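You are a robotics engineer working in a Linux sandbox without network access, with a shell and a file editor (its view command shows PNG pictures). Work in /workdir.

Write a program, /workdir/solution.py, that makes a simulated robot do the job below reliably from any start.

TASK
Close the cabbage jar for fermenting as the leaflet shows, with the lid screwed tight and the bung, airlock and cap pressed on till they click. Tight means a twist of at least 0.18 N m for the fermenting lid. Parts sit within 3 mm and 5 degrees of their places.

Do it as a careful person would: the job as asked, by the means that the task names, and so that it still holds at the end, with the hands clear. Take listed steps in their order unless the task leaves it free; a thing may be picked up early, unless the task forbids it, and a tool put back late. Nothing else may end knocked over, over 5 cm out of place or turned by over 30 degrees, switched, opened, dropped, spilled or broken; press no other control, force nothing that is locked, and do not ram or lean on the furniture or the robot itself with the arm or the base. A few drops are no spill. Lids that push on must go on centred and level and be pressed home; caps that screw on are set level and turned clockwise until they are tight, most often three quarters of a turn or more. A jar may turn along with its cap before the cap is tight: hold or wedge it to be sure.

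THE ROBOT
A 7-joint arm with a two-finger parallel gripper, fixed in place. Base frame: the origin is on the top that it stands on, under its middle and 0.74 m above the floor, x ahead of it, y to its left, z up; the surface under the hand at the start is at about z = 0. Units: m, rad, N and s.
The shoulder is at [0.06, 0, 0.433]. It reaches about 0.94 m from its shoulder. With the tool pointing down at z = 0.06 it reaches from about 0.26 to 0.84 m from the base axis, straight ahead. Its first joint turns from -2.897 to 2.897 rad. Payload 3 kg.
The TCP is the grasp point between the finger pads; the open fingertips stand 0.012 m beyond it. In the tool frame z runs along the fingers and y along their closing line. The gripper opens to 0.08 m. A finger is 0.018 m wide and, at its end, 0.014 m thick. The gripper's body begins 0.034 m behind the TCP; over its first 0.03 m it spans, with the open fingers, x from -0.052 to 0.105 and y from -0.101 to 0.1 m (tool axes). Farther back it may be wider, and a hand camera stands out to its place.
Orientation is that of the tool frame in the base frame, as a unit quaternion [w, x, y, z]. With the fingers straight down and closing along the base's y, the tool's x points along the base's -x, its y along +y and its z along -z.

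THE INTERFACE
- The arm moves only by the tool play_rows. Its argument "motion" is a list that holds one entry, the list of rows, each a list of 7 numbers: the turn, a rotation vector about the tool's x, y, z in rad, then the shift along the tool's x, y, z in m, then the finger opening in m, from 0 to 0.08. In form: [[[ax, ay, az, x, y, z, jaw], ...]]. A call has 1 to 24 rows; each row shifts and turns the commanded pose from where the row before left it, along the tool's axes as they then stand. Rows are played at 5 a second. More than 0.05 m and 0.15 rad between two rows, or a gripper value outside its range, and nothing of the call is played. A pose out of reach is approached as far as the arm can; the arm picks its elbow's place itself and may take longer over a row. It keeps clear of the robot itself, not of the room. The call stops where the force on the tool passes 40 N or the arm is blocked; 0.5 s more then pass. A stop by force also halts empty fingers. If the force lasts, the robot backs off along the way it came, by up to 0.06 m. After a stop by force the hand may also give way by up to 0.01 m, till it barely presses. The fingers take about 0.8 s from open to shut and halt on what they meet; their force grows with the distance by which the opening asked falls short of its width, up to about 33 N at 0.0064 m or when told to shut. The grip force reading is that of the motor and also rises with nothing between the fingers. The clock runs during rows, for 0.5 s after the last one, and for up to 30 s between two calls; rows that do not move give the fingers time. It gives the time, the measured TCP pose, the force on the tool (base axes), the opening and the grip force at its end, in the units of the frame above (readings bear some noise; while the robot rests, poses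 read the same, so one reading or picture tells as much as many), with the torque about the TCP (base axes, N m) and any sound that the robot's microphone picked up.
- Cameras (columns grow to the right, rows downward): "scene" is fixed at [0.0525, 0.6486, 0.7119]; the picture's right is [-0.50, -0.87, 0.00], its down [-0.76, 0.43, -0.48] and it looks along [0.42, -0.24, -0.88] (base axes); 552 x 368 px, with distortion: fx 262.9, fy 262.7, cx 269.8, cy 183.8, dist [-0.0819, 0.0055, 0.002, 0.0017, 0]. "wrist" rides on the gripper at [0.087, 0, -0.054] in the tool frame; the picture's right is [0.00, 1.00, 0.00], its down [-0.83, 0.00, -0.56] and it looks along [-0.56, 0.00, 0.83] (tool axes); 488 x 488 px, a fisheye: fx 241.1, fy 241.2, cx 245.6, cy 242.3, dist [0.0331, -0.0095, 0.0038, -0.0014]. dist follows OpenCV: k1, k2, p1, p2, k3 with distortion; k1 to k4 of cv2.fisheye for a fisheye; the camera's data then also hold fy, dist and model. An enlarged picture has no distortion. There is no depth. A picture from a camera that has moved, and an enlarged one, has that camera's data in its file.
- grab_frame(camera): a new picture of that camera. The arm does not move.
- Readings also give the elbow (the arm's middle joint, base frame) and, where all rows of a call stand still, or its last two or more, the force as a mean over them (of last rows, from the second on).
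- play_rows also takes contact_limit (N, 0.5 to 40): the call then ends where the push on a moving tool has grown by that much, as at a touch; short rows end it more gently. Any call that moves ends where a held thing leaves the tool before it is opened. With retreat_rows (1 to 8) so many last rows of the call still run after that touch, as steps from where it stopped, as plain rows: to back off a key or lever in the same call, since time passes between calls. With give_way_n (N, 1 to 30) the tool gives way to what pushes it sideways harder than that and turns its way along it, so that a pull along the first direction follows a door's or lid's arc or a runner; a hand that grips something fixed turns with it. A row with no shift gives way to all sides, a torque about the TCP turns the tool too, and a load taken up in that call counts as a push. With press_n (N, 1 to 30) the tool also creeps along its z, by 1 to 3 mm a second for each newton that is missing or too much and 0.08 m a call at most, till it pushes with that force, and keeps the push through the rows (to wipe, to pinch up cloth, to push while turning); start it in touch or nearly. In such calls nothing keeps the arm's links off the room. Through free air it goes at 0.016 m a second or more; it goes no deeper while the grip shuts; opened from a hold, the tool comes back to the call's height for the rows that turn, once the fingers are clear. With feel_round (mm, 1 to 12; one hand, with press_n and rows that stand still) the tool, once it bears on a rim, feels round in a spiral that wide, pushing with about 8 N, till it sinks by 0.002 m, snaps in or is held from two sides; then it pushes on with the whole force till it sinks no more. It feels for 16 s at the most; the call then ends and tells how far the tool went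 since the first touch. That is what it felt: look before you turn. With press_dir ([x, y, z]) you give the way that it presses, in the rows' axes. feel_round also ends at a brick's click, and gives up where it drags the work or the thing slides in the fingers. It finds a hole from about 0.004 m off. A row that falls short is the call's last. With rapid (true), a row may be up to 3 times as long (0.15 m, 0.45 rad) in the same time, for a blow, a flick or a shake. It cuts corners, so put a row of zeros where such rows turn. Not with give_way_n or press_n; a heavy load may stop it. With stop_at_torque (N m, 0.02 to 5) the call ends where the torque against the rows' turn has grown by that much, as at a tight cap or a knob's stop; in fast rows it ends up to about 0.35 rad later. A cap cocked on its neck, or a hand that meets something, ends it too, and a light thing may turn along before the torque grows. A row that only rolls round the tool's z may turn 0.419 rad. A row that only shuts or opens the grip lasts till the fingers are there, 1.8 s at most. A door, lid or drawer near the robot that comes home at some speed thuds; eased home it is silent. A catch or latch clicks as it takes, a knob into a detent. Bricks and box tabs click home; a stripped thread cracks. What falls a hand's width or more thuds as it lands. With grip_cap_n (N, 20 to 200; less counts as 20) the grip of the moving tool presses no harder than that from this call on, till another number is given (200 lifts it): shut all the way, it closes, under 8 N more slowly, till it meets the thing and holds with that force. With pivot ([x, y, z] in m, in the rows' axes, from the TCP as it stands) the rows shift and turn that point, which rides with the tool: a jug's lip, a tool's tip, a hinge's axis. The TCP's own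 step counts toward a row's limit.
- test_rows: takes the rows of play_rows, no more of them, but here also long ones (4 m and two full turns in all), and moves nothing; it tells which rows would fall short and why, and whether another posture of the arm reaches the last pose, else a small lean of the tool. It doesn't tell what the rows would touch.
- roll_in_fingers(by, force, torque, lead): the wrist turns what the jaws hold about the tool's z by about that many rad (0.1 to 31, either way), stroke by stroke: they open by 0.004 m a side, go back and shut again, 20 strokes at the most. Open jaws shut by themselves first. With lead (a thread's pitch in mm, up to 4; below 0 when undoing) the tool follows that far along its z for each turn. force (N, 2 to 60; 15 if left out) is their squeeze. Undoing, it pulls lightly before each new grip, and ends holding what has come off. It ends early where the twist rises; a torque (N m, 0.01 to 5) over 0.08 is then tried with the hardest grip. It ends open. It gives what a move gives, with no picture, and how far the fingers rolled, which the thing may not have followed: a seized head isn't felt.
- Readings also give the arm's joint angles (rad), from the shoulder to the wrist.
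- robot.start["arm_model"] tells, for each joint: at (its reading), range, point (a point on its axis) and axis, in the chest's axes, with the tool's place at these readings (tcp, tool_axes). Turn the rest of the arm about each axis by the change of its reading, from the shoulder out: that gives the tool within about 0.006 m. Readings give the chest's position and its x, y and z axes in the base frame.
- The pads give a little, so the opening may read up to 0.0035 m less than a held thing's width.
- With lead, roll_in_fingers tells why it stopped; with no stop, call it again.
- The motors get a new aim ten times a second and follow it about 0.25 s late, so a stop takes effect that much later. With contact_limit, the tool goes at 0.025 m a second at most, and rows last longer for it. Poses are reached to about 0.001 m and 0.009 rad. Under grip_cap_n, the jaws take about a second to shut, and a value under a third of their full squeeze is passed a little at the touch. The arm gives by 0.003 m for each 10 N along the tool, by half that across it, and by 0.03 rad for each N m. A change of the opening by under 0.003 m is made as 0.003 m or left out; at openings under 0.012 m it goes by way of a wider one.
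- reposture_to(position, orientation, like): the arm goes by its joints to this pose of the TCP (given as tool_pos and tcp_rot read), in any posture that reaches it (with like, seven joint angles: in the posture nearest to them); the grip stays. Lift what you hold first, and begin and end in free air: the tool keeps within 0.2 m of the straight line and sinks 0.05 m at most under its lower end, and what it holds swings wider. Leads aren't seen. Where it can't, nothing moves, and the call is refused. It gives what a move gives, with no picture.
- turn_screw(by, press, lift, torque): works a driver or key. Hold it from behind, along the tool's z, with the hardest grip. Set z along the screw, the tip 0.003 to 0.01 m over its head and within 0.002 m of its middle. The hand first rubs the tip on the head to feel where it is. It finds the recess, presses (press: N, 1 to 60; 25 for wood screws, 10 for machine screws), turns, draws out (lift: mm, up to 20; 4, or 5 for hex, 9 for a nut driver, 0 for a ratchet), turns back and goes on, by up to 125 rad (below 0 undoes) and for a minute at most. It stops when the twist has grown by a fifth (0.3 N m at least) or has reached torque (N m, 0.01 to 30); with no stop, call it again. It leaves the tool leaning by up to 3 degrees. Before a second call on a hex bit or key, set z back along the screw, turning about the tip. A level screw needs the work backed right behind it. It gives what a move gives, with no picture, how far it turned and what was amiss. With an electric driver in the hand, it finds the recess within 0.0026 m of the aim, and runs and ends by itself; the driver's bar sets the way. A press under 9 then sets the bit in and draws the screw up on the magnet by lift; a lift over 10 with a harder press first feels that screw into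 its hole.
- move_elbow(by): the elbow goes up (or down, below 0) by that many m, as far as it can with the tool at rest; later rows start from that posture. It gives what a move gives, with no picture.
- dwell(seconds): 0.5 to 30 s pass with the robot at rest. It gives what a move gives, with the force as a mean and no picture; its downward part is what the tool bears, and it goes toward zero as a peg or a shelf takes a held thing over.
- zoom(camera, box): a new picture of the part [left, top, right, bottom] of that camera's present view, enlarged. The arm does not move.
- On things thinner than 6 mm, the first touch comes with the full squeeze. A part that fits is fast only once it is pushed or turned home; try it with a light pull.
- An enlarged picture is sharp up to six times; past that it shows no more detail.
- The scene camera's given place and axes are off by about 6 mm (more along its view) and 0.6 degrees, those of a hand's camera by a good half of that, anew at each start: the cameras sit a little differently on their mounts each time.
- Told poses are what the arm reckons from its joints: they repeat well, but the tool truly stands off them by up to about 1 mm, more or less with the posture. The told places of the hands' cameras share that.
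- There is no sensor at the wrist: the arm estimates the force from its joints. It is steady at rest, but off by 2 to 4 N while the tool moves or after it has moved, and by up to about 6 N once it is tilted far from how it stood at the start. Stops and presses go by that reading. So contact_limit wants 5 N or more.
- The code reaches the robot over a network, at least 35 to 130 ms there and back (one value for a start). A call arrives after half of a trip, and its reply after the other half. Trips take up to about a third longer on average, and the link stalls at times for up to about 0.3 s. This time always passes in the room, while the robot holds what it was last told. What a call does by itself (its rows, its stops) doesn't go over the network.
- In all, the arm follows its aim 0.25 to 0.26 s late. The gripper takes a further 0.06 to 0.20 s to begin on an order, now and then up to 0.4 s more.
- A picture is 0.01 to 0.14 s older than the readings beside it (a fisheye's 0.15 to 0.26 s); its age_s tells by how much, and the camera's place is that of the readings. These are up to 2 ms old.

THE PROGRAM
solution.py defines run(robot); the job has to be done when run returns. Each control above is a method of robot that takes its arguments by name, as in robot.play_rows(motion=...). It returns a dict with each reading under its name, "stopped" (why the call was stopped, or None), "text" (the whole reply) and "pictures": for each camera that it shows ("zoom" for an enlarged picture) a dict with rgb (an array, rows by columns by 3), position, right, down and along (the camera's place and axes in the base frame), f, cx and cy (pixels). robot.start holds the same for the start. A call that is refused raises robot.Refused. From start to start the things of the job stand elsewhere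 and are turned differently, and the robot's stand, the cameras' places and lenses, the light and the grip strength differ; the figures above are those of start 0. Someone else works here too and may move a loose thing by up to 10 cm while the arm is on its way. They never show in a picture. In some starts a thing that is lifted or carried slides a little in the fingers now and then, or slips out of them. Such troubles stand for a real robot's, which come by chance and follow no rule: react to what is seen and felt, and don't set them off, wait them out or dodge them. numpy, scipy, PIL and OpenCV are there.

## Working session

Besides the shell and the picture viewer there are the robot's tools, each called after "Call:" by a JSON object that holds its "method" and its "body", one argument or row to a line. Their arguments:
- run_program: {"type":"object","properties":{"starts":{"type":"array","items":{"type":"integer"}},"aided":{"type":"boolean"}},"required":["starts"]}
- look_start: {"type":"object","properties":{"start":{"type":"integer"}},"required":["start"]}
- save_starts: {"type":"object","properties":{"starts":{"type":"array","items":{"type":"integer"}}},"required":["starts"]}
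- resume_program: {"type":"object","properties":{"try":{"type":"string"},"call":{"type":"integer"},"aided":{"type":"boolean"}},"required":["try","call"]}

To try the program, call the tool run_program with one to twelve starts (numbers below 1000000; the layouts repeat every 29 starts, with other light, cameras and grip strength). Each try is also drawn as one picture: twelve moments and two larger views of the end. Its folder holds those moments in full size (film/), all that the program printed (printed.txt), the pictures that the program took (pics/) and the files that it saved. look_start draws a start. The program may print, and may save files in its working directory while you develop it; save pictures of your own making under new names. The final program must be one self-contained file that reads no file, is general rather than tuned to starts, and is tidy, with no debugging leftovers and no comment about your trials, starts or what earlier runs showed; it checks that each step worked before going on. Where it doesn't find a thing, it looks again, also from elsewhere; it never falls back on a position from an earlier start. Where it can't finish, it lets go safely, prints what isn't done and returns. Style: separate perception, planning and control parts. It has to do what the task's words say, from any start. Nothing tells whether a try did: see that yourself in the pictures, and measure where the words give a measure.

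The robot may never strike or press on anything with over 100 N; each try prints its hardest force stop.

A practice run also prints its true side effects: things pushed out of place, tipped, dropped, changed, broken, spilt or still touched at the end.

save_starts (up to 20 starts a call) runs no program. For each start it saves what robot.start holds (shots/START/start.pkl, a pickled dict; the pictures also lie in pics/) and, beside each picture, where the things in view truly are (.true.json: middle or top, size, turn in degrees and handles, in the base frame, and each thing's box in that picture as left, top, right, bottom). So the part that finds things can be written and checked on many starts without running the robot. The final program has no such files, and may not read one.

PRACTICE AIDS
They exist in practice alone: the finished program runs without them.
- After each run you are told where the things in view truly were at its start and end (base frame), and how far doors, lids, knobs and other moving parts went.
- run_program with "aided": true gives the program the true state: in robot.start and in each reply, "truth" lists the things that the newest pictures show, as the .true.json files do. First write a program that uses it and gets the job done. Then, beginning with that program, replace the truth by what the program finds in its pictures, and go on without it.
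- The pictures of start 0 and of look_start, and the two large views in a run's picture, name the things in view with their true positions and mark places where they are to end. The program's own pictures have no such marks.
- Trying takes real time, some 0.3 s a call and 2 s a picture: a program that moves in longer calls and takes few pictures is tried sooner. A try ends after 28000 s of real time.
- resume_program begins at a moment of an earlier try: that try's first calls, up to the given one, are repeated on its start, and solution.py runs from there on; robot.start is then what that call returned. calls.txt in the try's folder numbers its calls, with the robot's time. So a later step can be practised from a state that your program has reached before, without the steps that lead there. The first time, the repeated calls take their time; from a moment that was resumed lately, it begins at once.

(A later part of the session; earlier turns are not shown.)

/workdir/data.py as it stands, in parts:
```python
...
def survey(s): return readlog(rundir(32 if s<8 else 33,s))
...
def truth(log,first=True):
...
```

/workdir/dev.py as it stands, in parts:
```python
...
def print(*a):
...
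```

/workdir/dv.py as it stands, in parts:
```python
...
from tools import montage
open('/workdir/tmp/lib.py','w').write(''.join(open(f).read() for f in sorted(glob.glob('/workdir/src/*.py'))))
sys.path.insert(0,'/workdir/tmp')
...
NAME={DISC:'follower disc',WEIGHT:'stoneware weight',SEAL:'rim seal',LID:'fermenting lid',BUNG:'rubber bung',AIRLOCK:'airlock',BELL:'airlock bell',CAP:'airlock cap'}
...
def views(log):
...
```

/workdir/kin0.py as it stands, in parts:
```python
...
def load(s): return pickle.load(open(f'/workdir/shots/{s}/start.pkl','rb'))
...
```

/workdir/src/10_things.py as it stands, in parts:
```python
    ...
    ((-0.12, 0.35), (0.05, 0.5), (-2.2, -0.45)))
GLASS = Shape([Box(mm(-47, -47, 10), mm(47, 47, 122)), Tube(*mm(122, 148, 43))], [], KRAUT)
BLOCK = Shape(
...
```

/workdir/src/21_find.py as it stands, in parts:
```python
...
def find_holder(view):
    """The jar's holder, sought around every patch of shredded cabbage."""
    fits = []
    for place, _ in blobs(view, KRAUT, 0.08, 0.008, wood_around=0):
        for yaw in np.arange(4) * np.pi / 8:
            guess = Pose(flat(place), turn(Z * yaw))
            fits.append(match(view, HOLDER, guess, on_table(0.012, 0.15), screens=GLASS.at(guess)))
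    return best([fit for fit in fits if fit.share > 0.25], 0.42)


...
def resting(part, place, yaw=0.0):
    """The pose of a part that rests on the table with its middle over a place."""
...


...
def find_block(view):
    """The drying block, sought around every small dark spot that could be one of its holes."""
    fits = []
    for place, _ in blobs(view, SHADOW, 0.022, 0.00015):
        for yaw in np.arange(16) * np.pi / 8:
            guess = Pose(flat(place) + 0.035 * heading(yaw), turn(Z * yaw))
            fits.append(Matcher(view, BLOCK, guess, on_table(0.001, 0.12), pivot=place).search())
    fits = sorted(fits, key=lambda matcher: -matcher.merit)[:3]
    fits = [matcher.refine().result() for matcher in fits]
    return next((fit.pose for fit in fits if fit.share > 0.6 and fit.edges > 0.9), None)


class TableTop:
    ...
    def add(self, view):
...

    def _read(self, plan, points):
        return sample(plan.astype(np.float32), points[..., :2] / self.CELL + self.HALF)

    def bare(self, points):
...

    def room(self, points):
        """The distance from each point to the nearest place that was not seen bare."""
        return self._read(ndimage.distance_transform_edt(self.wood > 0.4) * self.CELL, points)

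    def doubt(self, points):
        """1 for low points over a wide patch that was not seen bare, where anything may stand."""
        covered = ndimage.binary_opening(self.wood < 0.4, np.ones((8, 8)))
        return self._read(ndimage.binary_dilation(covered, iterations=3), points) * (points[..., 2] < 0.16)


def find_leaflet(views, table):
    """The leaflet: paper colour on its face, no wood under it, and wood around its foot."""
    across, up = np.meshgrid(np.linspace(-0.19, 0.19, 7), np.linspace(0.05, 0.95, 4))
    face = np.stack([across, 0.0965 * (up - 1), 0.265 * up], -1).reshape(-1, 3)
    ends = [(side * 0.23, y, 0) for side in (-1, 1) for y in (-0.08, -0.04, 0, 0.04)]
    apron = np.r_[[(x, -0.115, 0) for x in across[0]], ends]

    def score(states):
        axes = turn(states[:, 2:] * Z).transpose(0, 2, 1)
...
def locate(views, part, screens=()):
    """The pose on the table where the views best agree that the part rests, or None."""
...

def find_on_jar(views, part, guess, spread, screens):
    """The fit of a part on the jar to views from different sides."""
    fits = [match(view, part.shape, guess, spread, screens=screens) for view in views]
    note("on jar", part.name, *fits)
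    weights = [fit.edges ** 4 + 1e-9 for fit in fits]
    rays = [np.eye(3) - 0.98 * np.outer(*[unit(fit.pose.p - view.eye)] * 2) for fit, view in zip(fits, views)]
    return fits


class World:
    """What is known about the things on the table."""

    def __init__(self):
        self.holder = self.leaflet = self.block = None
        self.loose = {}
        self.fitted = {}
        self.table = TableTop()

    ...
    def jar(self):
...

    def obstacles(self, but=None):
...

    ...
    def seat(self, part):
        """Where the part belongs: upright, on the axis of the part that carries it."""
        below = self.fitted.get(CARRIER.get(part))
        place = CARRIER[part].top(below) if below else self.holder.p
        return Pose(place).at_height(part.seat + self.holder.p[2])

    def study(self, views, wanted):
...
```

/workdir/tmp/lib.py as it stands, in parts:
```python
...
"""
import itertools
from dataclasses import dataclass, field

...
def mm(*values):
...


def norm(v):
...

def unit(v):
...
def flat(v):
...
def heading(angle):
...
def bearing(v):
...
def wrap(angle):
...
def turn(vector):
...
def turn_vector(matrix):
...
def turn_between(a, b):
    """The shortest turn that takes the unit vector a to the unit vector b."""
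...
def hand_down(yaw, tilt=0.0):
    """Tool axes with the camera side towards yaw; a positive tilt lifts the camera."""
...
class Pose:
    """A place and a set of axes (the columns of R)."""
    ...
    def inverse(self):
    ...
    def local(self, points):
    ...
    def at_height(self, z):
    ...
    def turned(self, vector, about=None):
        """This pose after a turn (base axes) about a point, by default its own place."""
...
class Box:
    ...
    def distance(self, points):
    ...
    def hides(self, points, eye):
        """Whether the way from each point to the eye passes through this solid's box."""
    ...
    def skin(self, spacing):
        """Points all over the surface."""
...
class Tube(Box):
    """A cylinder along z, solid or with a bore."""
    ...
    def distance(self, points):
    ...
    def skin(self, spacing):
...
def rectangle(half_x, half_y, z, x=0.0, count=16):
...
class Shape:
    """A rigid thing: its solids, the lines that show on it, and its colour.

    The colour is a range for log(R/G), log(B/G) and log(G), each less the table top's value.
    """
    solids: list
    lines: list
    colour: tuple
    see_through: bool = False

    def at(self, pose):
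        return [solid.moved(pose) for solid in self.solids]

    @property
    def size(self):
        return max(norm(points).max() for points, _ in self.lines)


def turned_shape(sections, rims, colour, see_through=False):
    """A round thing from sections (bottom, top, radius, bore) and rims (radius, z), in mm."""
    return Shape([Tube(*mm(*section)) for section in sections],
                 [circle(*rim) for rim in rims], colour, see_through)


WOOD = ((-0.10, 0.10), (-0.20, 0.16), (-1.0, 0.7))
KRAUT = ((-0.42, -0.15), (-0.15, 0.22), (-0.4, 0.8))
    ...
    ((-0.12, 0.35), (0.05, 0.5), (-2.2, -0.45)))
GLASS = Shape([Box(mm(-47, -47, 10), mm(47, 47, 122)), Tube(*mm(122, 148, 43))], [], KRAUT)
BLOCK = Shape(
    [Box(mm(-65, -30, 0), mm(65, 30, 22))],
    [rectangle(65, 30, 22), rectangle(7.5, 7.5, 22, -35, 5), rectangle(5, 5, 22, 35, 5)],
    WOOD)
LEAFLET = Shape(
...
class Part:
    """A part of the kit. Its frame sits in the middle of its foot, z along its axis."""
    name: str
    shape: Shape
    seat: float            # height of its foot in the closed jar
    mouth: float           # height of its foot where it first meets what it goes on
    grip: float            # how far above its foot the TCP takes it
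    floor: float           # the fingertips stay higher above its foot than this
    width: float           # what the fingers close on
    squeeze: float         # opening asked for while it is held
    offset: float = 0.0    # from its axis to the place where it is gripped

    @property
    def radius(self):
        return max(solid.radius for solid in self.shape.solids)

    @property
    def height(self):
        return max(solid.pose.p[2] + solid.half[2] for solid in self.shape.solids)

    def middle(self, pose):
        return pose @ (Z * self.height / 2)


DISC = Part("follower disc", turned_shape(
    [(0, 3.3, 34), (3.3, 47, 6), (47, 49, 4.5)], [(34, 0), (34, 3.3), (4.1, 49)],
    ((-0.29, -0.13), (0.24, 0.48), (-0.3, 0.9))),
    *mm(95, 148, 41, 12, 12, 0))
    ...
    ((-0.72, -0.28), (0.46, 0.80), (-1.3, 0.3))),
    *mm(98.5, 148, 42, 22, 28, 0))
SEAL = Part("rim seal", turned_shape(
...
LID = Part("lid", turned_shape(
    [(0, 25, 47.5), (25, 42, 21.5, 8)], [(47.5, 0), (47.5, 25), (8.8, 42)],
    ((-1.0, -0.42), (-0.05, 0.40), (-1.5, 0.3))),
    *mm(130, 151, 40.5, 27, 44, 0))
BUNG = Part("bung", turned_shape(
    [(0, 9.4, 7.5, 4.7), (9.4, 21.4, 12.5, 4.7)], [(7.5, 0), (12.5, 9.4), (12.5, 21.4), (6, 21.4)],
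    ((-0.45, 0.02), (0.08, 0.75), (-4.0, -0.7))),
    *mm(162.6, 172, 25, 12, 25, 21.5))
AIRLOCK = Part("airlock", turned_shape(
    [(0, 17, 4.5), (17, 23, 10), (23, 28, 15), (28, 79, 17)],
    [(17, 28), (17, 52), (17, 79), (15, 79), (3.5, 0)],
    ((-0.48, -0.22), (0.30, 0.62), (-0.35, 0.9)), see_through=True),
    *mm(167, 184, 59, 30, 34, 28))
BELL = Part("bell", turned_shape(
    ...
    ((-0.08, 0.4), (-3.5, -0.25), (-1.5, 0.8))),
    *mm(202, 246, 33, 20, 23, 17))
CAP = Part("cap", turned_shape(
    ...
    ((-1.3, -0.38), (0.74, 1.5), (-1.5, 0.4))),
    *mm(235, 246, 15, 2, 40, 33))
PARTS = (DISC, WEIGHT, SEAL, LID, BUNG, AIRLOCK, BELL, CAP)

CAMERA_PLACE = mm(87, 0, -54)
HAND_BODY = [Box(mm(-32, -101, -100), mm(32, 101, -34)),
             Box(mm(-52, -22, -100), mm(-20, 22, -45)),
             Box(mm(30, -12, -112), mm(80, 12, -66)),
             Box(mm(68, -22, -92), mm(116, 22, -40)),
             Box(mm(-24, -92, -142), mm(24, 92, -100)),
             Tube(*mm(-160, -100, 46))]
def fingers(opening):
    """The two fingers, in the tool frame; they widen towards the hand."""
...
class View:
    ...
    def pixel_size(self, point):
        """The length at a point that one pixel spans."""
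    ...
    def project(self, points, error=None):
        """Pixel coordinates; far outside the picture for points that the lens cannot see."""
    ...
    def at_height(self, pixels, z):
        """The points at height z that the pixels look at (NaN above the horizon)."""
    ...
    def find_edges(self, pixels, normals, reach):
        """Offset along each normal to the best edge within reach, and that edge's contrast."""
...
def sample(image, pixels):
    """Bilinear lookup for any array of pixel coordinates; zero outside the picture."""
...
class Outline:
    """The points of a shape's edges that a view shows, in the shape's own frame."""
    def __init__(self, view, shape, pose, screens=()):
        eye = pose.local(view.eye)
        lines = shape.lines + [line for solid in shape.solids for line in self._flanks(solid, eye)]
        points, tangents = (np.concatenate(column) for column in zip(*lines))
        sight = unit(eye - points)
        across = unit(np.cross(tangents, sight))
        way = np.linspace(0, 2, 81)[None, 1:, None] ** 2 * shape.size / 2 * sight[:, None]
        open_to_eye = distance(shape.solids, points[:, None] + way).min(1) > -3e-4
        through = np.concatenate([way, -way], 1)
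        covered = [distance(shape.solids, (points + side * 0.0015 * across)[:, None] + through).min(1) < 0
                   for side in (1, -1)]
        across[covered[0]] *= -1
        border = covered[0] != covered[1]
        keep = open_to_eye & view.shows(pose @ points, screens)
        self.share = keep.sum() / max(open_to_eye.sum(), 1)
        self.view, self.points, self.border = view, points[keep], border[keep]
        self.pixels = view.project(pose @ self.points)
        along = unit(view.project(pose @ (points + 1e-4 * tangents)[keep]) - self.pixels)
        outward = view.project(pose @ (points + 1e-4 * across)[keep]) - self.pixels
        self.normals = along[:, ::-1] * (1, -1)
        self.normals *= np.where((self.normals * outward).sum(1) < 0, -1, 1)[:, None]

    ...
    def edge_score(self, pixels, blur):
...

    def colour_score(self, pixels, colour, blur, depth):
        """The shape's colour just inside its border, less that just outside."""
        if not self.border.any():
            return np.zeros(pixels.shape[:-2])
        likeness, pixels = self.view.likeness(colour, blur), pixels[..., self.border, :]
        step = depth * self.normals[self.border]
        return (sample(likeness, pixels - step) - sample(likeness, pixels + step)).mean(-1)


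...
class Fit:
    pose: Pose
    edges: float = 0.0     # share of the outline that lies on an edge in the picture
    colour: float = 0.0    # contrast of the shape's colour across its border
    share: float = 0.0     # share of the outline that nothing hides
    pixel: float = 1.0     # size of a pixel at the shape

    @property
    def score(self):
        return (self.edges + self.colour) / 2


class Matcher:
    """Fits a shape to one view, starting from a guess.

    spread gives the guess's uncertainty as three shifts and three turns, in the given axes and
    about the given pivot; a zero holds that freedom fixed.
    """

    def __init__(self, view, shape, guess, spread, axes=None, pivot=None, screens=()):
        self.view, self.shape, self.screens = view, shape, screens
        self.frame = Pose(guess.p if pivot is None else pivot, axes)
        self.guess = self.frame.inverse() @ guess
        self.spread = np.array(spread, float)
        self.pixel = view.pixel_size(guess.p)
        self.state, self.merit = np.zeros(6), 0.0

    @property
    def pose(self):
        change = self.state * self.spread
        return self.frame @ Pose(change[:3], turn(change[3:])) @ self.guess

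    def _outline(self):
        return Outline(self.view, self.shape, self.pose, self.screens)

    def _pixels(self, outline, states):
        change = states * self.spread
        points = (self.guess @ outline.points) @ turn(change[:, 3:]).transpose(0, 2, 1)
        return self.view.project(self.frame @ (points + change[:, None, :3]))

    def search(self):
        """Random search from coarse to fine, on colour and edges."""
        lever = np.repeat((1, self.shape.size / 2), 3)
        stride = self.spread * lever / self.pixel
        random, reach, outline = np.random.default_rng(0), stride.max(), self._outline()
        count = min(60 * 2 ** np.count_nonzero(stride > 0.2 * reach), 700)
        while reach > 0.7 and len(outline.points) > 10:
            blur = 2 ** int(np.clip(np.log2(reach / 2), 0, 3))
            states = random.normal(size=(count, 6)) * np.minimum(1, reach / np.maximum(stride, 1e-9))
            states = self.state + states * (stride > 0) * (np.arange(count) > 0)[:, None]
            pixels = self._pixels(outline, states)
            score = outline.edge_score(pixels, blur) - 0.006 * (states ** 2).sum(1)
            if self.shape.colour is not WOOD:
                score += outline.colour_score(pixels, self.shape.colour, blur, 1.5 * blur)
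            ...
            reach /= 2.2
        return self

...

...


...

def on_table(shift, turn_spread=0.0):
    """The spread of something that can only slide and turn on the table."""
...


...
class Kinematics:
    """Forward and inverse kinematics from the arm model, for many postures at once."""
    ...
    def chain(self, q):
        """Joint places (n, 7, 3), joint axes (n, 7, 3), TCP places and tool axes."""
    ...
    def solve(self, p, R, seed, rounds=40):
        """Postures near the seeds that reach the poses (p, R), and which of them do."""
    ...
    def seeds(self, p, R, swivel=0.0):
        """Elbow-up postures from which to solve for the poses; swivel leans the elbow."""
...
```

```bash
cd /workdir; python - <<'E'
p='/workdir/src/20_see.py'; s=open(p).read()
a=s.index('class Matcher:'); b=s.index('def on_table(')
s=s[:a]+'''class Matcher:
    """Fits a shape to one or more views, starting from a guess.

    spread gives the guess's uncertainty as three shifts and three turns, in the given axes and
    about the given pivot; a zero holds that freedom fixed.
    """

    def __init__(self, views, shape, guess, spread, axes=None, pivot=None, screens=()):
        self.views, self.shape, self.screens = views, shape, screens
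        self.frame = Pose(guess.p if pivot is None else pivot, axes)
        self.guess = self.frame.inverse() @ guess
        self.spread = np.array(spread, float)
        self.pixel = views[0].pixel_size(guess.p)
        self.state, self.merit = np.zeros(6), 0.0

    @property
    def pose(self):
        change = self.state * self.spread
        return self.frame @ Pose(change[:3], turn(change[3:])) @ self.guess

    def _outlines(self):
        outlines = (Outline(view, self.shape, self.pose, self.screens) for view in self.views)
        return [outline for outline in outlines if len(outline.points) > 10]

    def _pixels(self, outline, states):
        change = states * self.spread
        points = (self.guess @ outline.points) @ turn(change[:, 3:]).transpose(0, 2, 1)
        return outline.view.project(self.frame @ (points + change[:, None, :3]))

    def _likeness(self, outline, states, blur):
        pixels = self._pixels(outline, states)
        return outline.edge_score(pixels, blur) + outline.colour_score(pixels, blur, 1.5 * blur)

    def _misses(self, outline, reach):
        """For each outline point: how it moves with the state, its nearest edge, and the contrast."""
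        pixels = self._pixels(outline, self.state + np.r_[np.zeros((1, 6)), 0.01 * np.eye(6)])
        slopes = ((pixels[1:] - pixels[0]) * outline.normals).sum(-1).T / 0.01
        return slopes, *outline.view.find_edges(pixels[0], outline.normals, np.ceil(reach))

    def search(self):
        """Random search from coarse to fine, on colour and edges."""
        stride = self.spread * np.repeat((1, self.shape.size / 2), 3) / self.pixel
        random, reach, outlines = np.random.default_rng(0), stride.max(), self._outlines()
        count = min(60 * 2 ** np.count_nonzero(stride > 0.2 * reach), 700)
        while reach > 0.7 and outlines:
            blur = 2 ** int(np.clip(np.log2(reach / 2), 0, 3))
            states = random.normal(size=(count, 6)) * np.minimum(1, reach / np.maximum(stride, 1e-9))
            states = self.state + states * (stride > 0) * (np.arange(count) > 0)[:, None]
            score = np.mean([self._likeness(outline, states, blur) for outline in outlines], 0)
            score -= 0.006 * (states ** 2).sum(1)
            self.state, self.merit = states[score.argmax()], score.max()
            reach /= 2.2
        return self

    def refine(self):
        """Robust least squares on the distances to the nearest edges."""
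        slack = max(0.6, 1.5e-4 / self.pixel)
        for reach in (5 * slack, 3 * slack):
            outlines = self._outlines()
            for _ in range(3 if outlines else 0):
                misses = [self._misses(outline, reach) for outline in outlines]
                slopes, offset, contrast = map(np.concatenate, zip(*misses))
                step = np.zeros(6)
                for _ in range(3):
                    weight = np.clip(contrast / 8, 0, 1) / (1 + ((offset - slopes @ step) / slack) ** 2)
                    weighted = slopes.T * weight * 40 / len(weight) / slack ** 2
                    step = np.linalg.solve(weighted @ slopes + np.eye(6), weighted @ offset - self.state)
                self.state = self.state + step
        return self

    def result(self):
        slack, ratings = max(1.0, 4e-4 / self.pixel), []
        for outline in self._outlines():
            offset, contrast = outline.view.find_edges(outline.pixels, outline.normals, np.ceil(2 * slack))
            ratings.append(((np.clip(contrast / 3 - 0.7, 0, 1) * (abs(offset) <= slack)).mean(),
                            outline.colour_score(outline.pixels, 0, max(1.5, 0.001 / self.pixel)), outline.share))
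        return Fit(self.pose, self.pixel, *(np.mean(ratings, 0) if ratings else ()))


def match(*args, **options):
    return Matcher(*args, **options).search().refine().result()


'''+s[b:]
s=s.replace('''    pose: Pose
    edges: float = 0.0 ''','''    pose: Pose
    pixel: float           # size of a pixel at the shape
    edges: float = 0.0 ''').replace("    pixel: float = 1.0     # size of a pixel at the shape\n","")
s=s.replace('''    def colour_score(self, pixels, colour, blur, depth):
        """The shape's colour just inside its border, less that just outside."""
        if not self.border.any():
            return np.zeros(pixels.shape[:-2])
        likeness, pixels = self.view.likeness(colour, blur), pixels[..., self.border, :]''','''    def colour_score(self, pixels, blur, depth):
        """The shape's colour just inside its border, less that just outside."""
        if self.colour is None or not self.border.any():
            return np.zeros(pixels.shape[:-2])
        likeness, pixels = self.view.likeness(self.colour, blur), pixels[..., self.border, :]''')
s=s.replace("        self.view, self.points, self.border = view, points[keep], border[keep]","        self.view, self.colour, self.points, self.border = view, shape.colour, points[keep], border[keep]")
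open(p,'w').write(s)

p='/workdir/src/21_find.py'; s=open(p).read()
s=s.replace("match(view, ","match([view], ").replace("Matcher(view, ","Matcher([view], ")
a=s.index('def find_on_jar'); b=s.index('class World:')
s=s[:a]+'''def find_on_jar(views, part, seat, screens):
    """The pose of a part at or somewhat above its seat, from views from different sides."""
    spread = (0.0012, 0.0012, 0.0012, 0.02, 0.02, 0)
    fit = match(views, part.shape, seat, spread, screens=screens)
    note("on jar", part.name, fit, seat.inverse() @ fit.pose)
    if fit.edges < 0.5:
        rises = np.arange(0.004, part.mouth - part.seat + 0.006, 0.006)
        fit = max([fit] + [match(views, part.shape, seat + Z * rise, np.multiply(spread, 3), screens=screens)
                           for rise in rises], key=lambda other: other.edges)
        note("on jar, wider", part.name, fit, seat.inverse() @ fit.pose)
    return fit.pose if fit.edges > 0.35 else None


'''+s[b:]
s=s.replace('''        below = self.fitted.get(CARRIER.get(part))
        place = CARRIER[part].top(below) if below else self.holder.p
        return Pose(place).at_height(part.seat + self.holder.p[2])
''','''        below = self.fitted.get(part.base)
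        place = below @ (Z * part.base.height) if below else self.holder.p
        return Pose(place).at_height(part.seat)
''')
open(p,'w').write(s)

p='/workdir/src/10_things.py'; s=open(p).read()
s=s.replace("""rectangle(5, 5, 22, 35, 5)],
    WOOD)""","""rectangle(5, 5, 22, 35, 5)])""").replace("    colour: tuple\n    see_through: bool = False\n","    colour: tuple = None\n")
s=s.replace("def turned_shape(sections, rims, colour, see_through=False):","def turned_shape(sections, rims, colour):").replace("colour, see_through)","colour)").replace(", see_through=True","")
s=s.replace("[], KRAUT)","[])")
s=s.replace("    offset: float = 0.0    # from its axis to the place where it is gripped\n","""    offset: float = 0.0    # from its axis to the place where it is gripped
    base: "Part" = None    # the part that it is centred on, if that is not the jar itself
    slant: float = 0.0     # the hand's best tilt while it puts the part on
    twist: tuple = (0.0,)  # how far the hand should be free to turn it there, best first
""")
s=s.replace("*mm(98.5, 148, 42, 22, 28, 0))","*mm(98.5, 148, 42, 22, 28, 0), base=DISC)")
s=s.replace("*mm(130, 151, 40.5, 27, 44, 0))","*mm(130, 151, 40.5, 27, 44, 0), twist=(2.5, 1.5, 0.9))")
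s=s.replace("*mm(162.6, 172, 25, 12, 25, 21.5))","*mm(162.6, 172, 25, 12, 25, 21.5), base=LID, twist=(1.8, 0.9))")
s=s.replace("*mm(167, 184, 59, 30, 34, 28))","*mm(167, 184, 59, 30, 34, 28), base=BUNG, slant=-0.8)")
s=s.replace("*mm(202, 246, 33, 20, 23, 17))","*mm(202, 246, 33, 20, 23, 17), base=AIRLOCK)")
s=s.replace("*mm(235, 246, 15, 2, 40, 33))","*mm(235, 246, 15, 2, 40, 33), base=AIRLOCK)")
s=s.replace("CAMERA_PLACE = ","""STAND = [Box(mm(-195, -125, 75), mm(143, 220, 100)),
         Box(mm(-95, -90, 100), mm(130, 90, 240)),
         Tube(*mm(100, 480, 75), pose=Pose(mm(60, 0, 0))),
         Tube(*mm(100, 900, 30), pose=Pose(mm(-150, 170, 0)))]
CAMERA_PLACE = """)
open(p,'w').write(s)
E
cat > src/31_plan.py <<'E'


@dataclass
class Route:
    """A way down to a goal at one orientation: from top, at carrying height, by way of near."""
    goal: Pose
    lead: np.ndarray            # from the goal to near
    cost: float = 0.0
    twist: float = 0.0          # the hand can turn this far clockwise about the upright at the goal
    rise: np.ndarray = None     # from near to top
    posture: np.ndarray = None  # the joint angles at top
    direct: bool = True         # a part taken this way can go on the jar without a new grip

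    @property
    def near(self):
        return self.goal + self.lead

    @property
    def top(self):
        return self.near + self.rise

    def twisted(self, share=1.0):
        return self.goal.turned(-Z * self.twist * share)

    def stations(self):
        """Poses along the way, from the far end of the twist up to the top."""
        return ([self.twisted(share) for share in (1, 0.8, 0.6, 0.4, 0.2) if self.twist]
                + [self.goal + self.lead * share for share in (0, 0.33, 0.67, 1)]
                + [self.near + self.rise * share for share in (0.15, 0.3, 0.5, 0.75, 1)])


@functools.lru_cache
def hand_points(opening):
    return np.concatenate([solid.skin(0.012) for solid in HAND_BODY]
                          + [solid.skin(0.005) for solid in fingers(opening)])


def load_points(part, hold):
    """Points on a held part, in the tool frame."""
    return hold.local(np.concatenate([solid.skin(0.008) for solid in part.shape.solids]))


def clearance(points, solids):
    """The least distance from some points to some solids, counted up to 0.05."""
    middle = (points.min(0) + points.max(0)) / 2
    reach = norm(points - middle).max() + 0.05
    return min([0.05] + [solid.distance(points).min() for solid in solids if solid.distance(middle) < reach])


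def slant_of(hold):
    """The tilt of the hand on a part that stands upright; positive with the camera lifted."""
    return np.arctan2(hold.R[2, 0], -hold.R[2, 2])


def fingertip_drop(tilt):
    return 0.012 * np.cos(tilt) + 0.009 * abs(np.sin(tilt))


class Planner:
    """Chooses how the hand gets to things without touching anything else."""

    CARRY_HEIGHT = 0.33
    LEAST_GAP = 0.002
    NEW_GRIP_COST = 2.5
    YAWS = np.arange(24) * np.pi / 12
    TILTS = (0.0, 0.13, -0.13, 0.26, -0.26, 0.39, -0.39, 0.52, -0.52, 0.7, -0.7, 0.85, 1.0)

    def __init__(self, kinematics, world):
        self.kinematics, self.world = kinematics, world

    def routes(self, wishes, opening, avoid, graze=(), load=np.zeros((0, 3))):
        """Yields the routes among wishes that the arm can take, best first.

        Hand and load keep well clear of the solids in avoid; the hand may pass close to graze.
        """
        hand = hand_points(round(opening, 3))
        bulk, doubt = np.r_[hand, load], self.world.table.doubt_reader()
        passed = []
        for route in wishes:
            points = route.goal @ hand
            if points[:, 2].min() < self.LEAST_GAP or clearance(points, graze) < self.LEAST_GAP / 2:
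                continue
            gap = clearance(points, avoid)
            if gap >= self.LEAST_GAP:
                route.cost += 0.012 / (gap + 0.004) + 6 * doubt(points).mean()
                route.rise = self._rise(route.near, bulk)
                passed.append(route)
        for route, postures in self._reachable(passed):
            if (all(clearance(pose @ bulk, avoid) >= self.LEAST_GAP
                    and clearance(pose @ hand, graze) >= self.LEAST_GAP / 2 for pose in route.stations())
                    and self._arm_clear(postures)):
                yield route

    def _rise(self, near, points):
        """From near up to carrying height, and out or in to where the wrist is at ease."""
        wrist = flat(near.p - 0.21 * near.axis - self.kinematics.foot)
        return (unit(wrist) * (np.clip(norm(wrist), 0.345, 0.74) - norm(wrist))
                + Z * max(0.0, self.CARRY_HEIGHT - (near @ points)[:, 2].min()))

    def _reachable(self, routes):
        """The routes that some posture can follow all the way, with those postures, best first."""
        if not routes:
            return []
        swivels = np.repeat((0.0, 0.7, -0.7), len(routes))
        stations = [route.stations() for route in routes] * 3
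        places = np.array([[pose.p for pose in poses] for poses in stations])
        axes = np.array([[pose.R for pose in poses] for poses in stations])
        postures = np.zeros((*places.shape[:2], 7))
        alive = np.arange(len(places))
        q = self.kinematics.seeds(places[:, 0], axes[:, 0], swivels)
        for k in range(places.shape[1]):
            solved, reached = self.kinematics.solve(places[alive, k], axes[alive, k], q, 15 if k else 40)
            reached &= (abs(solved - q).max(1) < 0.8) | (k == 0)
            alive, q = alive[reached], solved[reached]
            postures[alive, k] = q
        found = []
        for i in alive:
            route, slack = routes[i % len(routes)], self.kinematics.slack(postures[i]).min()
            cost = route.cost + 0.06 / min(slack, 0.5) + 0.3 * abs(postures[i, :, 2]).max()
            found.append((replace(route, cost=cost, posture=postures[i, -1]), postures[i]))
        return sorted(found, key=lambda entry: entry[0].cost)

    def _arm_clear(self, postures):
        """Whether the forearm and wrist keep off the things in the room."""
        joints = self.kinematics.chain(postures)[0]
        elbow, wrist, flange = joints[:, 3], joints[:, 4], joints[:, 6]
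        tool = self.kinematics.chain(postures)[1][:, 6]
        solids = [solid for solid in self.world.screens() if solid not in STAND[1:3]]
        balls = [(elbow + share * (wrist - elbow), 0.095) for share in (0.25, 0.5, 0.75, 1)]
        balls += [(flange - back * tool, 0.065) for back in (0.06, 0.12)]
        return all(np.minimum(distance(solids, centres), centres[:, 2]).min() > radius for centres, radius in balls)

    def transit(self, start, end, points):
        """Hops (pose, posture) from one posture to another that keep points of the tool clear."""
        solids = self.world.screens()
        middle = self.kinematics.pose((start + end) / 2)
        outward = unit(flat(middle.p - self.kinematics.foot))
        for lift, shift in ((0, 0), (0.08, 0), (0.08, 0.1), (0.18, 0.05), (0.18, 0.15)):
            via, reached = self.kinematics.solve(middle.p + Z * lift + outward * shift, middle.R, (start + end) / 2)
            corners = [start, via[0], end] if lift else [start, end]
            legs = list(zip(corners, corners[1:]))
            if reached[0] and all(clearance(self.kinematics.pose(q) @ points, solids) > 0.02
                                  for a, b in legs for q in np.linspace(a, b, 12)[1:-1]):
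                hops = [q for a, b in legs
                        for q in np.linspace(a, b, 2 + int(abs(b - a)[:6].max() / 1.1))[1:]]
                return [(self.kinematics.pose(q), q) for q in hops]
        return None

    def outlooks(self, wishes):
        """Routes to poses from which to take a picture, given as (pose, cost)."""
        routes = [Route(pose, np.zeros(3), cost) for pose, cost in wishes]
        return self.routes(routes, 0.08, self.world.obstacles() + self.world.jar())

    def over_table(self, azimuth, radius, inward=False):
        """Outlooks over a stretch of the table, looking away from the robot or back at it."""
        yaw, tilt = (azimuth + 0.5, -0.1) if inward else (azimuth + np.pi, 0.22)
        place = self.kinematics.foot + Z * 0.4
        return self.outlooks([(Pose(place + heading(azimuth) * (radius + shift), hand_down(yaw + swing, tilt)),
                               5 * abs(shift) + abs(swing))
                              for shift in (0, 0.08, -0.06) for swing in (0, -1.0)])

    def over_jar(self, side):
        """Outlooks that see the jar across a corner of its holder; side counts quarter turns."""
        away = self.world.holder.p - self.kinematics.foot
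        corner = bearing(self.world.holder.R[:, 0]) + np.pi / 4
        corner += np.pi / 2 * np.round(wrap(bearing(-away) + 0.4 - corner) / (np.pi / 2))
        place = self.world.holder.p + Z * (self.CARRY_HEIGHT + 0.013)
        return self.outlooks([(Pose(place + unit(away) * shift, hand_down(corner + side * np.pi / 2)), 30 * shift)
                              for shift in np.arange(0, 0.17, 0.02)])

    def to_jar(self, part, hold, twists=None):
        """Routes that bring a held part to its seat."""
        seat, slant = self.world.seat(part), slant_of(hold)
        lead = Z * (part.mouth - part.seat + 0.016)
        graze = [solid for solid in self.world.jar()]
        for twist in twists or part.twist:
            wishes = [Route(seat @ Pose(R=turn(Z * yaw)) @ hold, lead, 0.0, twist) for yaw in self.YAWS]
            yield from self.routes(wishes, part.width + 0.008, self.world.obstacles(but=part), graze,
                                   load_points(part, hold))

    def grips(self, part, pose):
        """Ways to put the fingers round a part, as tool poses."""
        if pose.lean > 1:
            for yaw, tilt in itertools.product((0, np.pi), np.arange(-0.35, 1.1, 0.1)):
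                point = pose @ (Z * (part.grip if yaw and tilt > 0.5 else 0.7 * part.height))
                point[2] = max(point[2], fingertip_drop(tilt) + 0.0035)
                yield Pose(point, hand_down(bearing(pose.axis) + yaw, tilt))
            return
        for yaw, tilt in itertools.product(self.YAWS, self.TILTS):
            height = max(part.grip, part.floor + fingertip_drop(tilt) + 0.001)
            for offset in {part.offset, -part.offset}:
                yield pose @ Pose(R=turn(Z * yaw)) @ Pose((0, offset, height), hand_down(0.0, tilt))

    def to_part(self, part, pose):
        """Routes to grip a loose part, best those that let it go straight on the jar."""
        costs, wishes = {}, []
        screens = self.world.screens()
        for goal in self.grips(part, pose):
            hold = pose.inverse() @ goal
            slant = round(slant_of(hold), 2)
            if slant not in costs:
                costs[slant] = self._hold_cost(part, hold)
            route = Route(goal, -0.055 * goal.axis, costs[slant] + 0.8 * (np.pi - goal.lean),
                          direct=costs[slant] < self.NEW_GRIP_COST)
            eye = route.near @ CAMERA_PLACE
            route.cost += 1.5 * any(solid.hides(part.middle(pose), eye) for solid in screens)
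            wishes.append(route)
        return self.routes(wishes, part.width + 0.018, self.world.obstacles(but=part) + self.world.jar(),
                           part.shape.at(pose))

    def _hold_cost(self, part, hold):
        off_best = abs(slant_of(hold) - part.slant)
        route = next(self.to_jar(part, hold), None) if off_best < (0.25 if part.slant else 0.45) else None
        if route is None:
            return self.NEW_GRIP_COST
        return min(4 * off_best + 0.5 * route.cost, self.NEW_GRIP_COST - 0.5)

    def to_fitted(self, part, pose):
        """Routes to take a new grip from above on a part that stands on the jar."""
        for twist in part.twist:
            wishes = [Route(goal, Z * 0.045, 4 * (np.pi - goal.lean), twist) for goal in self.grips(part, pose)
                      if goal.lean > np.pi - 0.45]
            yield from self.routes(wishes, part.width + 0.018, self.world.obstacles(but=part), self.world.jar())

    def to_table(self, part, hold):
        """Routes that set a held part down on bare wood, where it can be gripped for the jar.

        Yields each with the pose that the part will have.
        """
        others = self.world.obstacles(but=part) + self.world.jar()
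        spots = np.array([self.world.holder.p * (1, 1, 0) + reach * heading(yaw)
                          for reach in (0.17, 0.22, 0.27, 0.32) for yaw in self.YAWS])
        radius = norm(spots - self.kinematics.foot)
        room = np.minimum(self.world.table.room(spots) + 0.03, distance(others, spots + Z * 0.02))
        costs = 8 * abs(radius - 0.5) - 20 * np.minimum(room, 0.14)
        for spot in spots[[i for i in np.argsort(costs) if room[i] > part.radius + 0.04][:8]]:
            spin = -bearing(hold.R[:, 1]) if part is AIRLOCK else 0.0
            wishes = [Route(self._laid(part, spot, yaw, hold) @ hold, Z * 0.03) for yaw in self.YAWS]
            for route in itertools.islice(self.routes(wishes, part.width + 0.018, others, (), load_points(part, hold)), 12):
                again = next(self.to_part(part, route.goal @ hold.inverse()), None)
                if again and again.direct:
                    yield route

    @staticmethod
    def _laid(part, spot, yaw, hold):
        """The pose of a held part on the table; the airlock lies, with the jaws' line level."""
        if part is not AIRLOCK:
            return Pose(spot, turn(Z * yaw))
        pose = resting(part, spot, yaw)
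        across = unit(flat(np.cross(hold.R[:, 1], Z)))
        upward = pose.R @ across * np.sign(-hold.axis @ across)
        return pose.turned(turn_vector(turn_between(upward, Z) if upward[2] > -0.99 else turn(pose.axis * np.pi)))
E
python - <<'E'
p='/workdir/src/21_find.py'; s=open(p).read()
a=s.index('    def doubt(self'); b=s.index('def find_leaflet')
s=s[:a]+'''    def doubt_reader(self):
        """A function that gives 1 for low points over wide patches that were not seen bare."""
        covered = ndimage.binary_opening(self.wood < 0.4, np.ones((8, 8)))
        plan = ndimage.binary_dilation(covered, iterations=3).astype(np.float32)
        return lambda points: self._read(plan, points) * (points[..., 2] < 0.16)


'''+s[b:]
s=s.replace("return sample(plan.astype(np.float32), points","return sample(plan, points").replace("self._read(ndimage.distance_transform_edt(self.wood > 0.4) * self.CELL, points)","self._read(np.float32(ndimage.distance_transform_edt(self.wood > 0.4) * self.CELL), points)")
open(p,'w').write(s)
p='/workdir/src/00_head.py'; s=open(p).read()
s=s.replace("import itertools\nfrom dataclasses import dataclass, field","import copy\nimport functools\nimport itertools\nfrom dataclasses import dataclass, replace")
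open(p,'w').write(s)
p='/workdir/dv.py'; s=open(p).read()
s=s.replace("for f in sorted(glob.glob('/workdir/src/*.py'))))","for f in sorted(glob.glob('/workdir/src/*.py')))+open('/workdir/devnote.py').read())")
open(p,'w').write(s)
E
cat > devnote.py <<'E'


def _fmt(x):
    if isinstance(x, Fit): return '<e%.2f c%.2f s%.2f>' % (x.edges, x.colour, x.share)
    if isinstance(x, Pose): return '(%s | %s)' % (' '.join('%.1f' % v for v in x.p * 1000), ' '.join('%.1f' % v for v in np.degrees(x.axis)))
    if isinstance(x, Route): return '[cost %.2f goal %s yaw %.0f tilt %.0f tw %.1f %s q %s]' % (x.cost, np.round(x.goal.p * 1000), np.degrees(bearing(x.goal.R[:, 0])), np.degrees(slant_of(x.goal)), x.twist, 'direct' if x.direct else 'REGRIP', np.round(x.posture, 1))
    if isinstance(x, (float, np.floating)): return '%.4g' % x
    if isinstance(x, np.ndarray): return str(np.round(x, 4))
    return str(x)
def note(*a):
    print('  .', *map(_fmt, a))
E
cat > t8.py <<'E'
from dv import *
from lib import _fmt
import pickle,os
def world(s):
    f=f'tmp/world{s}.pkl'
    log=survey(s); T=truth(log); w=World()
    if not os.path.exists(f):
        V=views(log); wide=[v for v in V if v.cam=='wrist' and not v.zoom]
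        for v in wide: w.table.add(v)
        j=T['cabbage jar']; w.holder=Pose(flat(j['centre']),turn(Z*np.radians(j['yaw'])))
        a=locate(wide,AIRLOCK,w.screens())
        pickle.dump((w.table.wood,bearing(a.axis)),open(f,'wb'))
    w.table.wood,ya=pickle.load(open(f,'rb'))
    tp=lambda n:Pose(flat(T[n]['centre']),turn(Z*np.radians(T[n]['yaw'])))
    w.holder,w.leaflet,w.block=tp('cabbage jar'),tp('leaflet'),tp('drying block')
    for p in PARTS: w.loose[p]=resting(p,T[NAME[p]]['centre'],ya)
    return w,Kinematics(log[0][2])
if __name__=='__main__':
  for s in map(int,sys.argv[1:]):
    w,k=world(s); P=Planner(k,w); print('==',s,'jar r %.3f'%norm(w.holder.p-k.foot),[(lambda r:r and round(1000*norm(flat(r.goal.p-w.holder.p))))(next(P.over_jar(i),None)) for i in (1,0,-1)])
    for p in PARTS:
        t0=time.time(); pose=w.loose[p]; r=next(P.to_part(p,pose),None); t1=time.time()-t0
        line='%-7s r%.2f '%(p.name[-7:],norm(flat(pose.p)-k.foot))
        if r is None: print(line,'NO PICK',round(t1,1))
        else:
            hold=pose.inverse()@r.goal; line+='c%.1f t%.0f '%(r.cost,np.degrees(slant_of(r.goal)))
            if not r.direct:
                r2=next(P.to_table(p,hold),None); line+='REGRIP '+(str(np.round(r2.goal.p,2)) if r2 else 'NOWHERE')
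                if r2:
                    pose=r2.goal@hold.inverse(); r=next(P.to_part(p,pose)); hold=pose.inverse()@r.goal
            j=next(P.to_jar(p,hold),None)
            line+=' jar '+('c%.1f t%.0f tw%.1f'%(j.cost,np.degrees(slant_of(j.goal)),j.twist) if j else 'NONE')
            if j and P.transit(r.posture,j.posture,np.r_[hand_points(0.04),load_points(p,hold)]) is None: line+=' NO TRANSIT'
            if not r.direct or r.cost>2.5 or 'NO' in line or 'REG' in line or p in(LID,AIRLOCK): print(line,'%.1fs %.1fs'%(t1,time.time()-t0))
        del w.loose[p]; w.fitted[p]=w.seat(p)
E
timeout 550 python t8.py 0 4 10
```

```text
(no output)
```

```bash
cd /workdir; timeout 100 python -u -c "
import cProfile,pstats,signal
from t8 import *
w,k=world(0); P=Planner(k,w)
pr=cProfile.Profile(); pr.enable()
def h(*a): raise KeyboardInterrupt
signal.signal(signal.SIGALRM,h); signal.alarm(30)
try:
    for p in PARTS:
        t=time.time(); r=next(P.to_part(p,w.loose[p]),None); print(p.name,time.time()-t,r and _fmt(r))
except KeyboardInterrupt: pass
pr.disable(); pstats.Stats(pr).sort_stats('cumtime').print_stats(18)
" | cut -c1-170
```

```text
Traceback (most recent call last):
  File "<string>", line 10, in <module>
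    t=time.time(); r=next(P.to_part(p,w.loose[p]),None); print(p.name,time.time()-t,r and _fmt(r))
                                                                                          ^^^^
NameError: name '_fmt' is not defined
```

```bash
cd /workdir; cat > prof.py <<'E'
import cProfile,pstats,signal
from t8 import *
from lib import _fmt
w,k=world(int(sys.argv[1])); P=Planner(k,w)
pr=cProfile.Profile(); pr.enable()
def h(*a): raise KeyboardInterrupt
signal.signal(signal.SIGALRM,h); signal.alarm(60)
try:
    for p in PARTS:
        t=time.time(); r=next(P.to_part(p,w.loose[p]),None); print(p.name,round(time.time()-t,1),r and _fmt(r)); del w.loose[p]; w.fitted[p]=w.seat(p)
except KeyboardInterrupt: pass
pr.disable(); pstats.Stats(pr).sort_stats('cumtime').print_stats(14)
E
timeout 100 python -u prof.py 0 | cut -c1-170
```

```text
follower disc 0.8 [cost 2.84 goal [ 67. 604.  41.] yaw 30 tilt 0 tw 0.0 REGRIP q [ 1.6  0.3  0.   2.  -0.   0.9 -2.1]]
weight 0.7 [cost 3.12 goal [248. 790.  42.] yaw 75 tilt 15 tw 0.0 REGRIP q [ 1.3  0.7 -0.   1.3 -0.   0.9 -3.1]]
rim seal 1.1 [cost 2.87 goal [ 34. 748.  16.] yaw 0 tilt 0 tw 0.0 REGRIP q [ 1.6  0.7 -0.   1.3 -0.   1.2 -1.5]]
lid 1.5 [cost 0.58 goal [ 27. 479.  40.] yaw -105 tilt 0 tw 0.0 direct q [ 1.6 -0.1  0.   2.4  0.   0.8  0.3]]
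bung 1.7 [cost 1.08 goal [198. 327.  25.] yaw -75 tilt 0 tw 0.0 direct q [ 1.2 -0.5  0.   2.8  0.   0.8 -0.7]]
airlock 0.7 [cost 3.54 goal [400. 362.  17.] yaw -68 tilt 3 tw 0.0 REGRIP q [ 0.9 -0.  -0.1  2.3 -0.1  0.8 -1.1]]
bell 1.2 [cost 3.29 goal [279. 345.  33.] yaw -90 tilt 0 tw 0.0 REGRIP q [ 1.  -0.3  0.   2.6  0.   0.8 -0.6]]
cap 1.2 [cost 0.54 goal [408. 252.  15.] yaw 180 tilt 0 tw 0.0 direct q [ 0.6 -0.2  0.   2.6  0.   0.8  0.6]]
         4860500 function calls (4860412 primitive calls) in 8.866 seconds

   Ordered by: cumulative time
   List reduced from 297 to 14 due to restriction <14>

   ncalls  tottime  percall  cumtime  percall filename:lineno(function)
       62    0.001    0.000    7.821    0.126 {built-in method builtins.next}
       96    0.029    0.000    7.773    0.081 /workdir/tmp/lib.py:1041(routes)
     7044    0.122    0.000    4.508    0.001 /workdir/tmp/lib.py:1013(clearance)
        8    0.015    0.002    4.490    0.561 /workdir/tmp/lib.py:1164(to_part)
      121    0.002    0.000    3.453    0.029 /workdir/tmp/lib.py:1181(_hold_cost)
       80    0.005    0.000    3.450    0.043 /workdir/tmp/lib.py:1141(to_jar)
    89113    1.033    0.000    2.724    0.000 /workdir/tmp/lib.py:160(distance)
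       62    0.032    0.001    2.627    0.042 /workdir/tmp/lib.py:1070(_reachable)
      376    0.364    0.001    2.375    0.006 /workdir/tmp/lib.py:926(solve)
   342420    2.048    0.000    2.048    0.000 {method 'reduce' of 'numpy.ufunc' objects}
   134879    0.080    0.000    1.816    0.000 /workdir/tmp/lib.py:32(norm)
    28561    0.146    0.000    0.782    0.000 /workdir/tmp/lib.py:132(distance)
     3239    0.619    0.000    0.776    0.000 /workdir/tmp/lib.py:907(chain)
```

```bash
cd /workdir; python - <<'E'
p='/workdir/src/10_things.py'; s=open(p).read()
s=s.replace("Box(mm(-47, -47, 10), mm(47, 47, 122)), Tube(*mm(122, 148, 43))]","Box(mm(-47, -47, 10), mm(47, 47, 118)), Tube(*mm(118, 148, 43, 36.5))]")
s=s.replace("    base: \"Part\"","    drop: float = 0.0      # it is let go this far above its seat\n    base: \"Part\"")
s=s.replace("*mm(202, 246, 33, 20, 23, 17), base","*mm(202, 246, 33, 20, 23, 17), drop=0.026, base")
open(p,'w').write(s)
p='/workdir/src/31_plan.py'; s=open(p).read()
s=s.replace('''        seat, slant = self.world.seat(part), slant_of(hold)
        lead = Z * (part.mouth - part.seat + 0.016)
        graze = [solid for solid in self.world.jar()]
        for twist in twists or part.twist:''','''        seat, graze = self.world.seat(part) + Z * part.drop, self.world.jar()
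        lead = Z * (part.mouth + 0.016 - seat.p[2])
        for twist in part.twist:''').replace("def to_jar(self, part, hold, twists=None)","def to_jar(self, part, hold)")
open(p,'w').write(s)
E
timeout 550 python -u t8.py 0 4 10 2>&1 | cut -c1-200
```

```text
== 0 jar r 0.500 [0, 0, 0]
weight  r0.81 c3.1 t15 REGRIP [0.2  0.67 0.04] jar c0.3 t0 tw0.0 0.6s 2.2s
lid     r0.48 c0.6 t0  jar c0.5 t0 tw2.5 1.3s 1.4s
airlock r0.52 c3.5 t3 REGRIP [-0.05  0.46  0.02] jar c0.3 t-47 tw0.0 0.6s 1.7s
== 4 jar r 0.325 [0, 0, 0]
lid     r0.59 c0.9 t0  jar c1.1 t0 tw2.5 1.3s 1.4s
bung    r0.23 c5.3 t40 REGRIP [0.03 0.49 0.03] jar c1.0 t0 tw1.8 1.4s 4.1s
airlock r0.17 c4.5 t-20 REGRIP [0.03 0.5  0.02] jar c0.3 t-47 tw0.0 0.6s 1.8s
== 10 jar r 0.252 [0, 0, 20]
er disc r0.28 c3.3 t-15  jar c1.9 t-15 tw0.0 0.8s 0.9s
weight  r0.55 c2.8 t0 REGRIP NOWHERE jar NONE 0.6s 55.0s
lid     r0.58 c1.8 t7  jar c1.7 t7 tw0.9 2.4s 2.7s
bung    r0.25 c3.4 t22  jar c1.6 t22 tw1.8 1.8s 1.9s
airlock r0.30 c4.1 t-20 REGRIP [0.09 0.42 0.02] jar c0.4 t-47 tw0.0 0.5s 2.5s
bell    r0.29 c3.8 t-15  jar c1.4 t-15 tw0.0 NO TRANSIT 1.1s 1.2s
cap     r0.22 c3.9 t22  jar c0.7 t22 tw0.0 1.3s 1.4s
```

```bash
cd /workdir; python - <<'E'
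p='/workdir/src/10_things.py'; s=open(p).read()
s=s.replace("    base: \"Part\"","    ease: float = 0.01     # and the fingers then open by this much\n    base: \"Part\"")
s=s.replace("*mm(98.5, 148, 42, 22, 28, 0), base","*mm(98.5, 148, 42, 22, 28, 0), drop=0.002, ease=0.004, base")
open(p,'w').write(s)
p='/workdir/src/31_plan.py'; s=open(p).read()
s=s.replace("self.routes(wishes, part.width + 0.008,","self.routes(wishes, part.width + part.ease,")
s=s.replace('''        middle = self.kinematics.pose((start + end) / 2)
''','''        needed = min(0.025, *(0.7 * clearance(self.kinematics.pose(q) @ points, solids) for q in (start, end)))
        middle = self.kinematics.pose((start + end) / 2)
''').replace("@ points, solids) > 0.02\n","@ points, solids) > needed\n")
open(p,'w').write(s)
E
(timeout 560 python -u t8.py 10 1 2 3 5 6 7 > tmp/o1.txt 2>&1 &  timeout 560 python -u t8.py 8 9 11 12 13 14 > tmp/o2.txt 2>&1; wait); cat tmp/o1.txt tmp/o2.txt | cut -c1-200
```

```text
== 10 jar r 0.252 [0, 0, 20]
er disc r0.28 c3.3 t-7  jar c1.8 t-7 tw0.0 0.7s 0.7s
lid     r0.58 c1.8 t7  jar c1.7 t7 tw0.9 2.3s 2.6s
bung    r0.25 c3.4 t22  jar c1.6 t22 tw1.8 1.7s 1.8s
airlock r0.30 c4.1 t-20 REGRIP [0.09 0.42 0.02] jar c0.4 t-47 tw0.0 0.5s 2.4s
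bell    r0.29 c3.8 t-15  jar c1.4 t-15 tw0.0 NO TRANSIT 1.1s 1.2s
cap     r0.22 c3.9 t22  jar c0.7 t22 tw0.0 1.3s 1.4s
== 1 jar r 0.433 [0, 0, 0]
lid     r0.46 c0.6 t0  jar c0.5 t0 tw2.5 1.0s 1.1s
airlock r0.31  NO PICK 0.4
bell    r0.15 c4.6 t49 REGRIP [0.44 0.49 0.04] jar c0.4 t-0 tw0.0 0.8s 2.5s
== 2 jar r 0.304 [0, 0, 0]
lid     r0.64 c1.2 t0  jar c1.8 t0 tw2.5 1.1s 1.2s
bung    r0.36 c2.7 t-15  jar c0.8 t-15 tw1.8 1.4s 1.5s
airlock r0.42  NO PICK 0.5
bell    r0.19 c4.9 t15  jar c0.5 t15 tw0.0 1.2s 1.3s
== 3 jar r 0.469 [0, 0, 0]
lid     r0.69 c0.6 t0  jar c0.5 t0 tw2.5 1.1s 1.2s
airlock r0.32 c3.1 t3 REGRIP [0.38 0.39 0.02] jar c0.4 t-47 tw0.0 0.5s 1.5s
bell    r0.12 c4.5 t57 REGRIP [0.37 0.38 0.04] jar c0.3 t0 tw0.0 0.8s 2.7s
== 5 jar r 0.403 [0, 0, 0]
lid     r0.82 c2.0 t-15  jar c0.4 t-15 tw2.5 1.2s 1.3s
bung    r0.31 c3.8 t-22  jar c0.5 t-22 tw1.8 1.2s 1.3s
airlock r0.23  NO PICK 0.5
cap     r0.28 c2.8 t7  jar c0.4 t7 tw0.0 1.3s 1.3s
== 6 jar r 0.342 [0, 0, 0]
lid     r0.64 c0.7 t0  jar c0.8 t0 tw2.5 1.1s 1.2s
airlock r0.36 c3.3 t-3 REGRIP [0.53 0.23 0.02] jar c0.3 t-47 tw0.0 0.5s 2.0s
== 7 jar r 0.402 [0, 0, 0]
lid     r0.64 c0.6 t0  jar c0.6 t0 tw2.5 1.1s 1.2s
airlock r0.18 c3.8 t20 REGRIP [0.37 0.42 0.02] jar c0.4 t-47 tw0.0 0.5s 1.6s
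== 8 jar r 0.496 [0, 0, 0]
im seal r0.84 c2.9 t22  jar c0.3 t22 tw0.0 1.1s 1.2s
lid     r0.69 c0.6 t0  jar c0.5 t0 tw2.5 1.1s 1.2s
airlock r0.30 c3.2 t43  jar c0.3 t-47 tw0.0 0.4s 0.5s
cap     r0.23 c2.9 t-15  jar c0.3 t-15 tw0.0 0.8s 0.8s
== 9 jar r 0.382 [0, 0, 0]
lid     r0.41 c0.7 t0  jar c0.6 t0 tw2.5 1.2s 1.3s
airlock r0.39 c3.1 t9 REGRIP [0.35 0.37 0.02] jar c0.3 t-47 tw0.0 0.5s 1.5s
bell    r0.17 c4.0 t-22  jar c0.4 t-22 tw0.0 1.0s 1.1s
== 11 jar r 0.462 [0, 0, 0]
er disc r0.84 c3.4 t22 REGRIP [0.43 0.2  0.04] jar c0.3 t0 tw0.0 0.6s 1.9s
lid     r0.75 c0.6 t0  jar c0.5 t0 tw2.5 1.0s 1.1s
airlock r0.41  NO PICK 0.4
== 12 jar r 0.433 [0, 0, 0]
weight  r0.84 c3.4 t30 REGRIP [0.3  0.45 0.04] jar c0.4 t0 tw0.0 0.7s 2.2s
lid     r0.59 c0.7 t0  jar c0.5 t0 tw2.5 1.3s 1.3s
airlock r0.31  NO PICK 0.4
bell    r0.21 c2.9 t-22  jar c0.3 t-22 tw0.0 0.9s 0.9s
== 13 jar r 0.394 [0, 0, 0]
lid     r0.69 c0.6 t0  jar c0.6 t0 tw2.5 1.2s 1.3s
airlock r0.39 c4.5 t20 REGRIP [0.52 0.01 0.02] jar c0.3 t-47 tw0.0 0.5s 1.6s
== 14 jar r 0.469 [0, 0, 0]
lid     r0.66 c0.6 t0  jar c0.5 t0 tw2.5 1.2s 1.3s
airlock r0.18 c1.8 t43  jar c0.3 t-47 tw0.0 0.5s 0.5s
```

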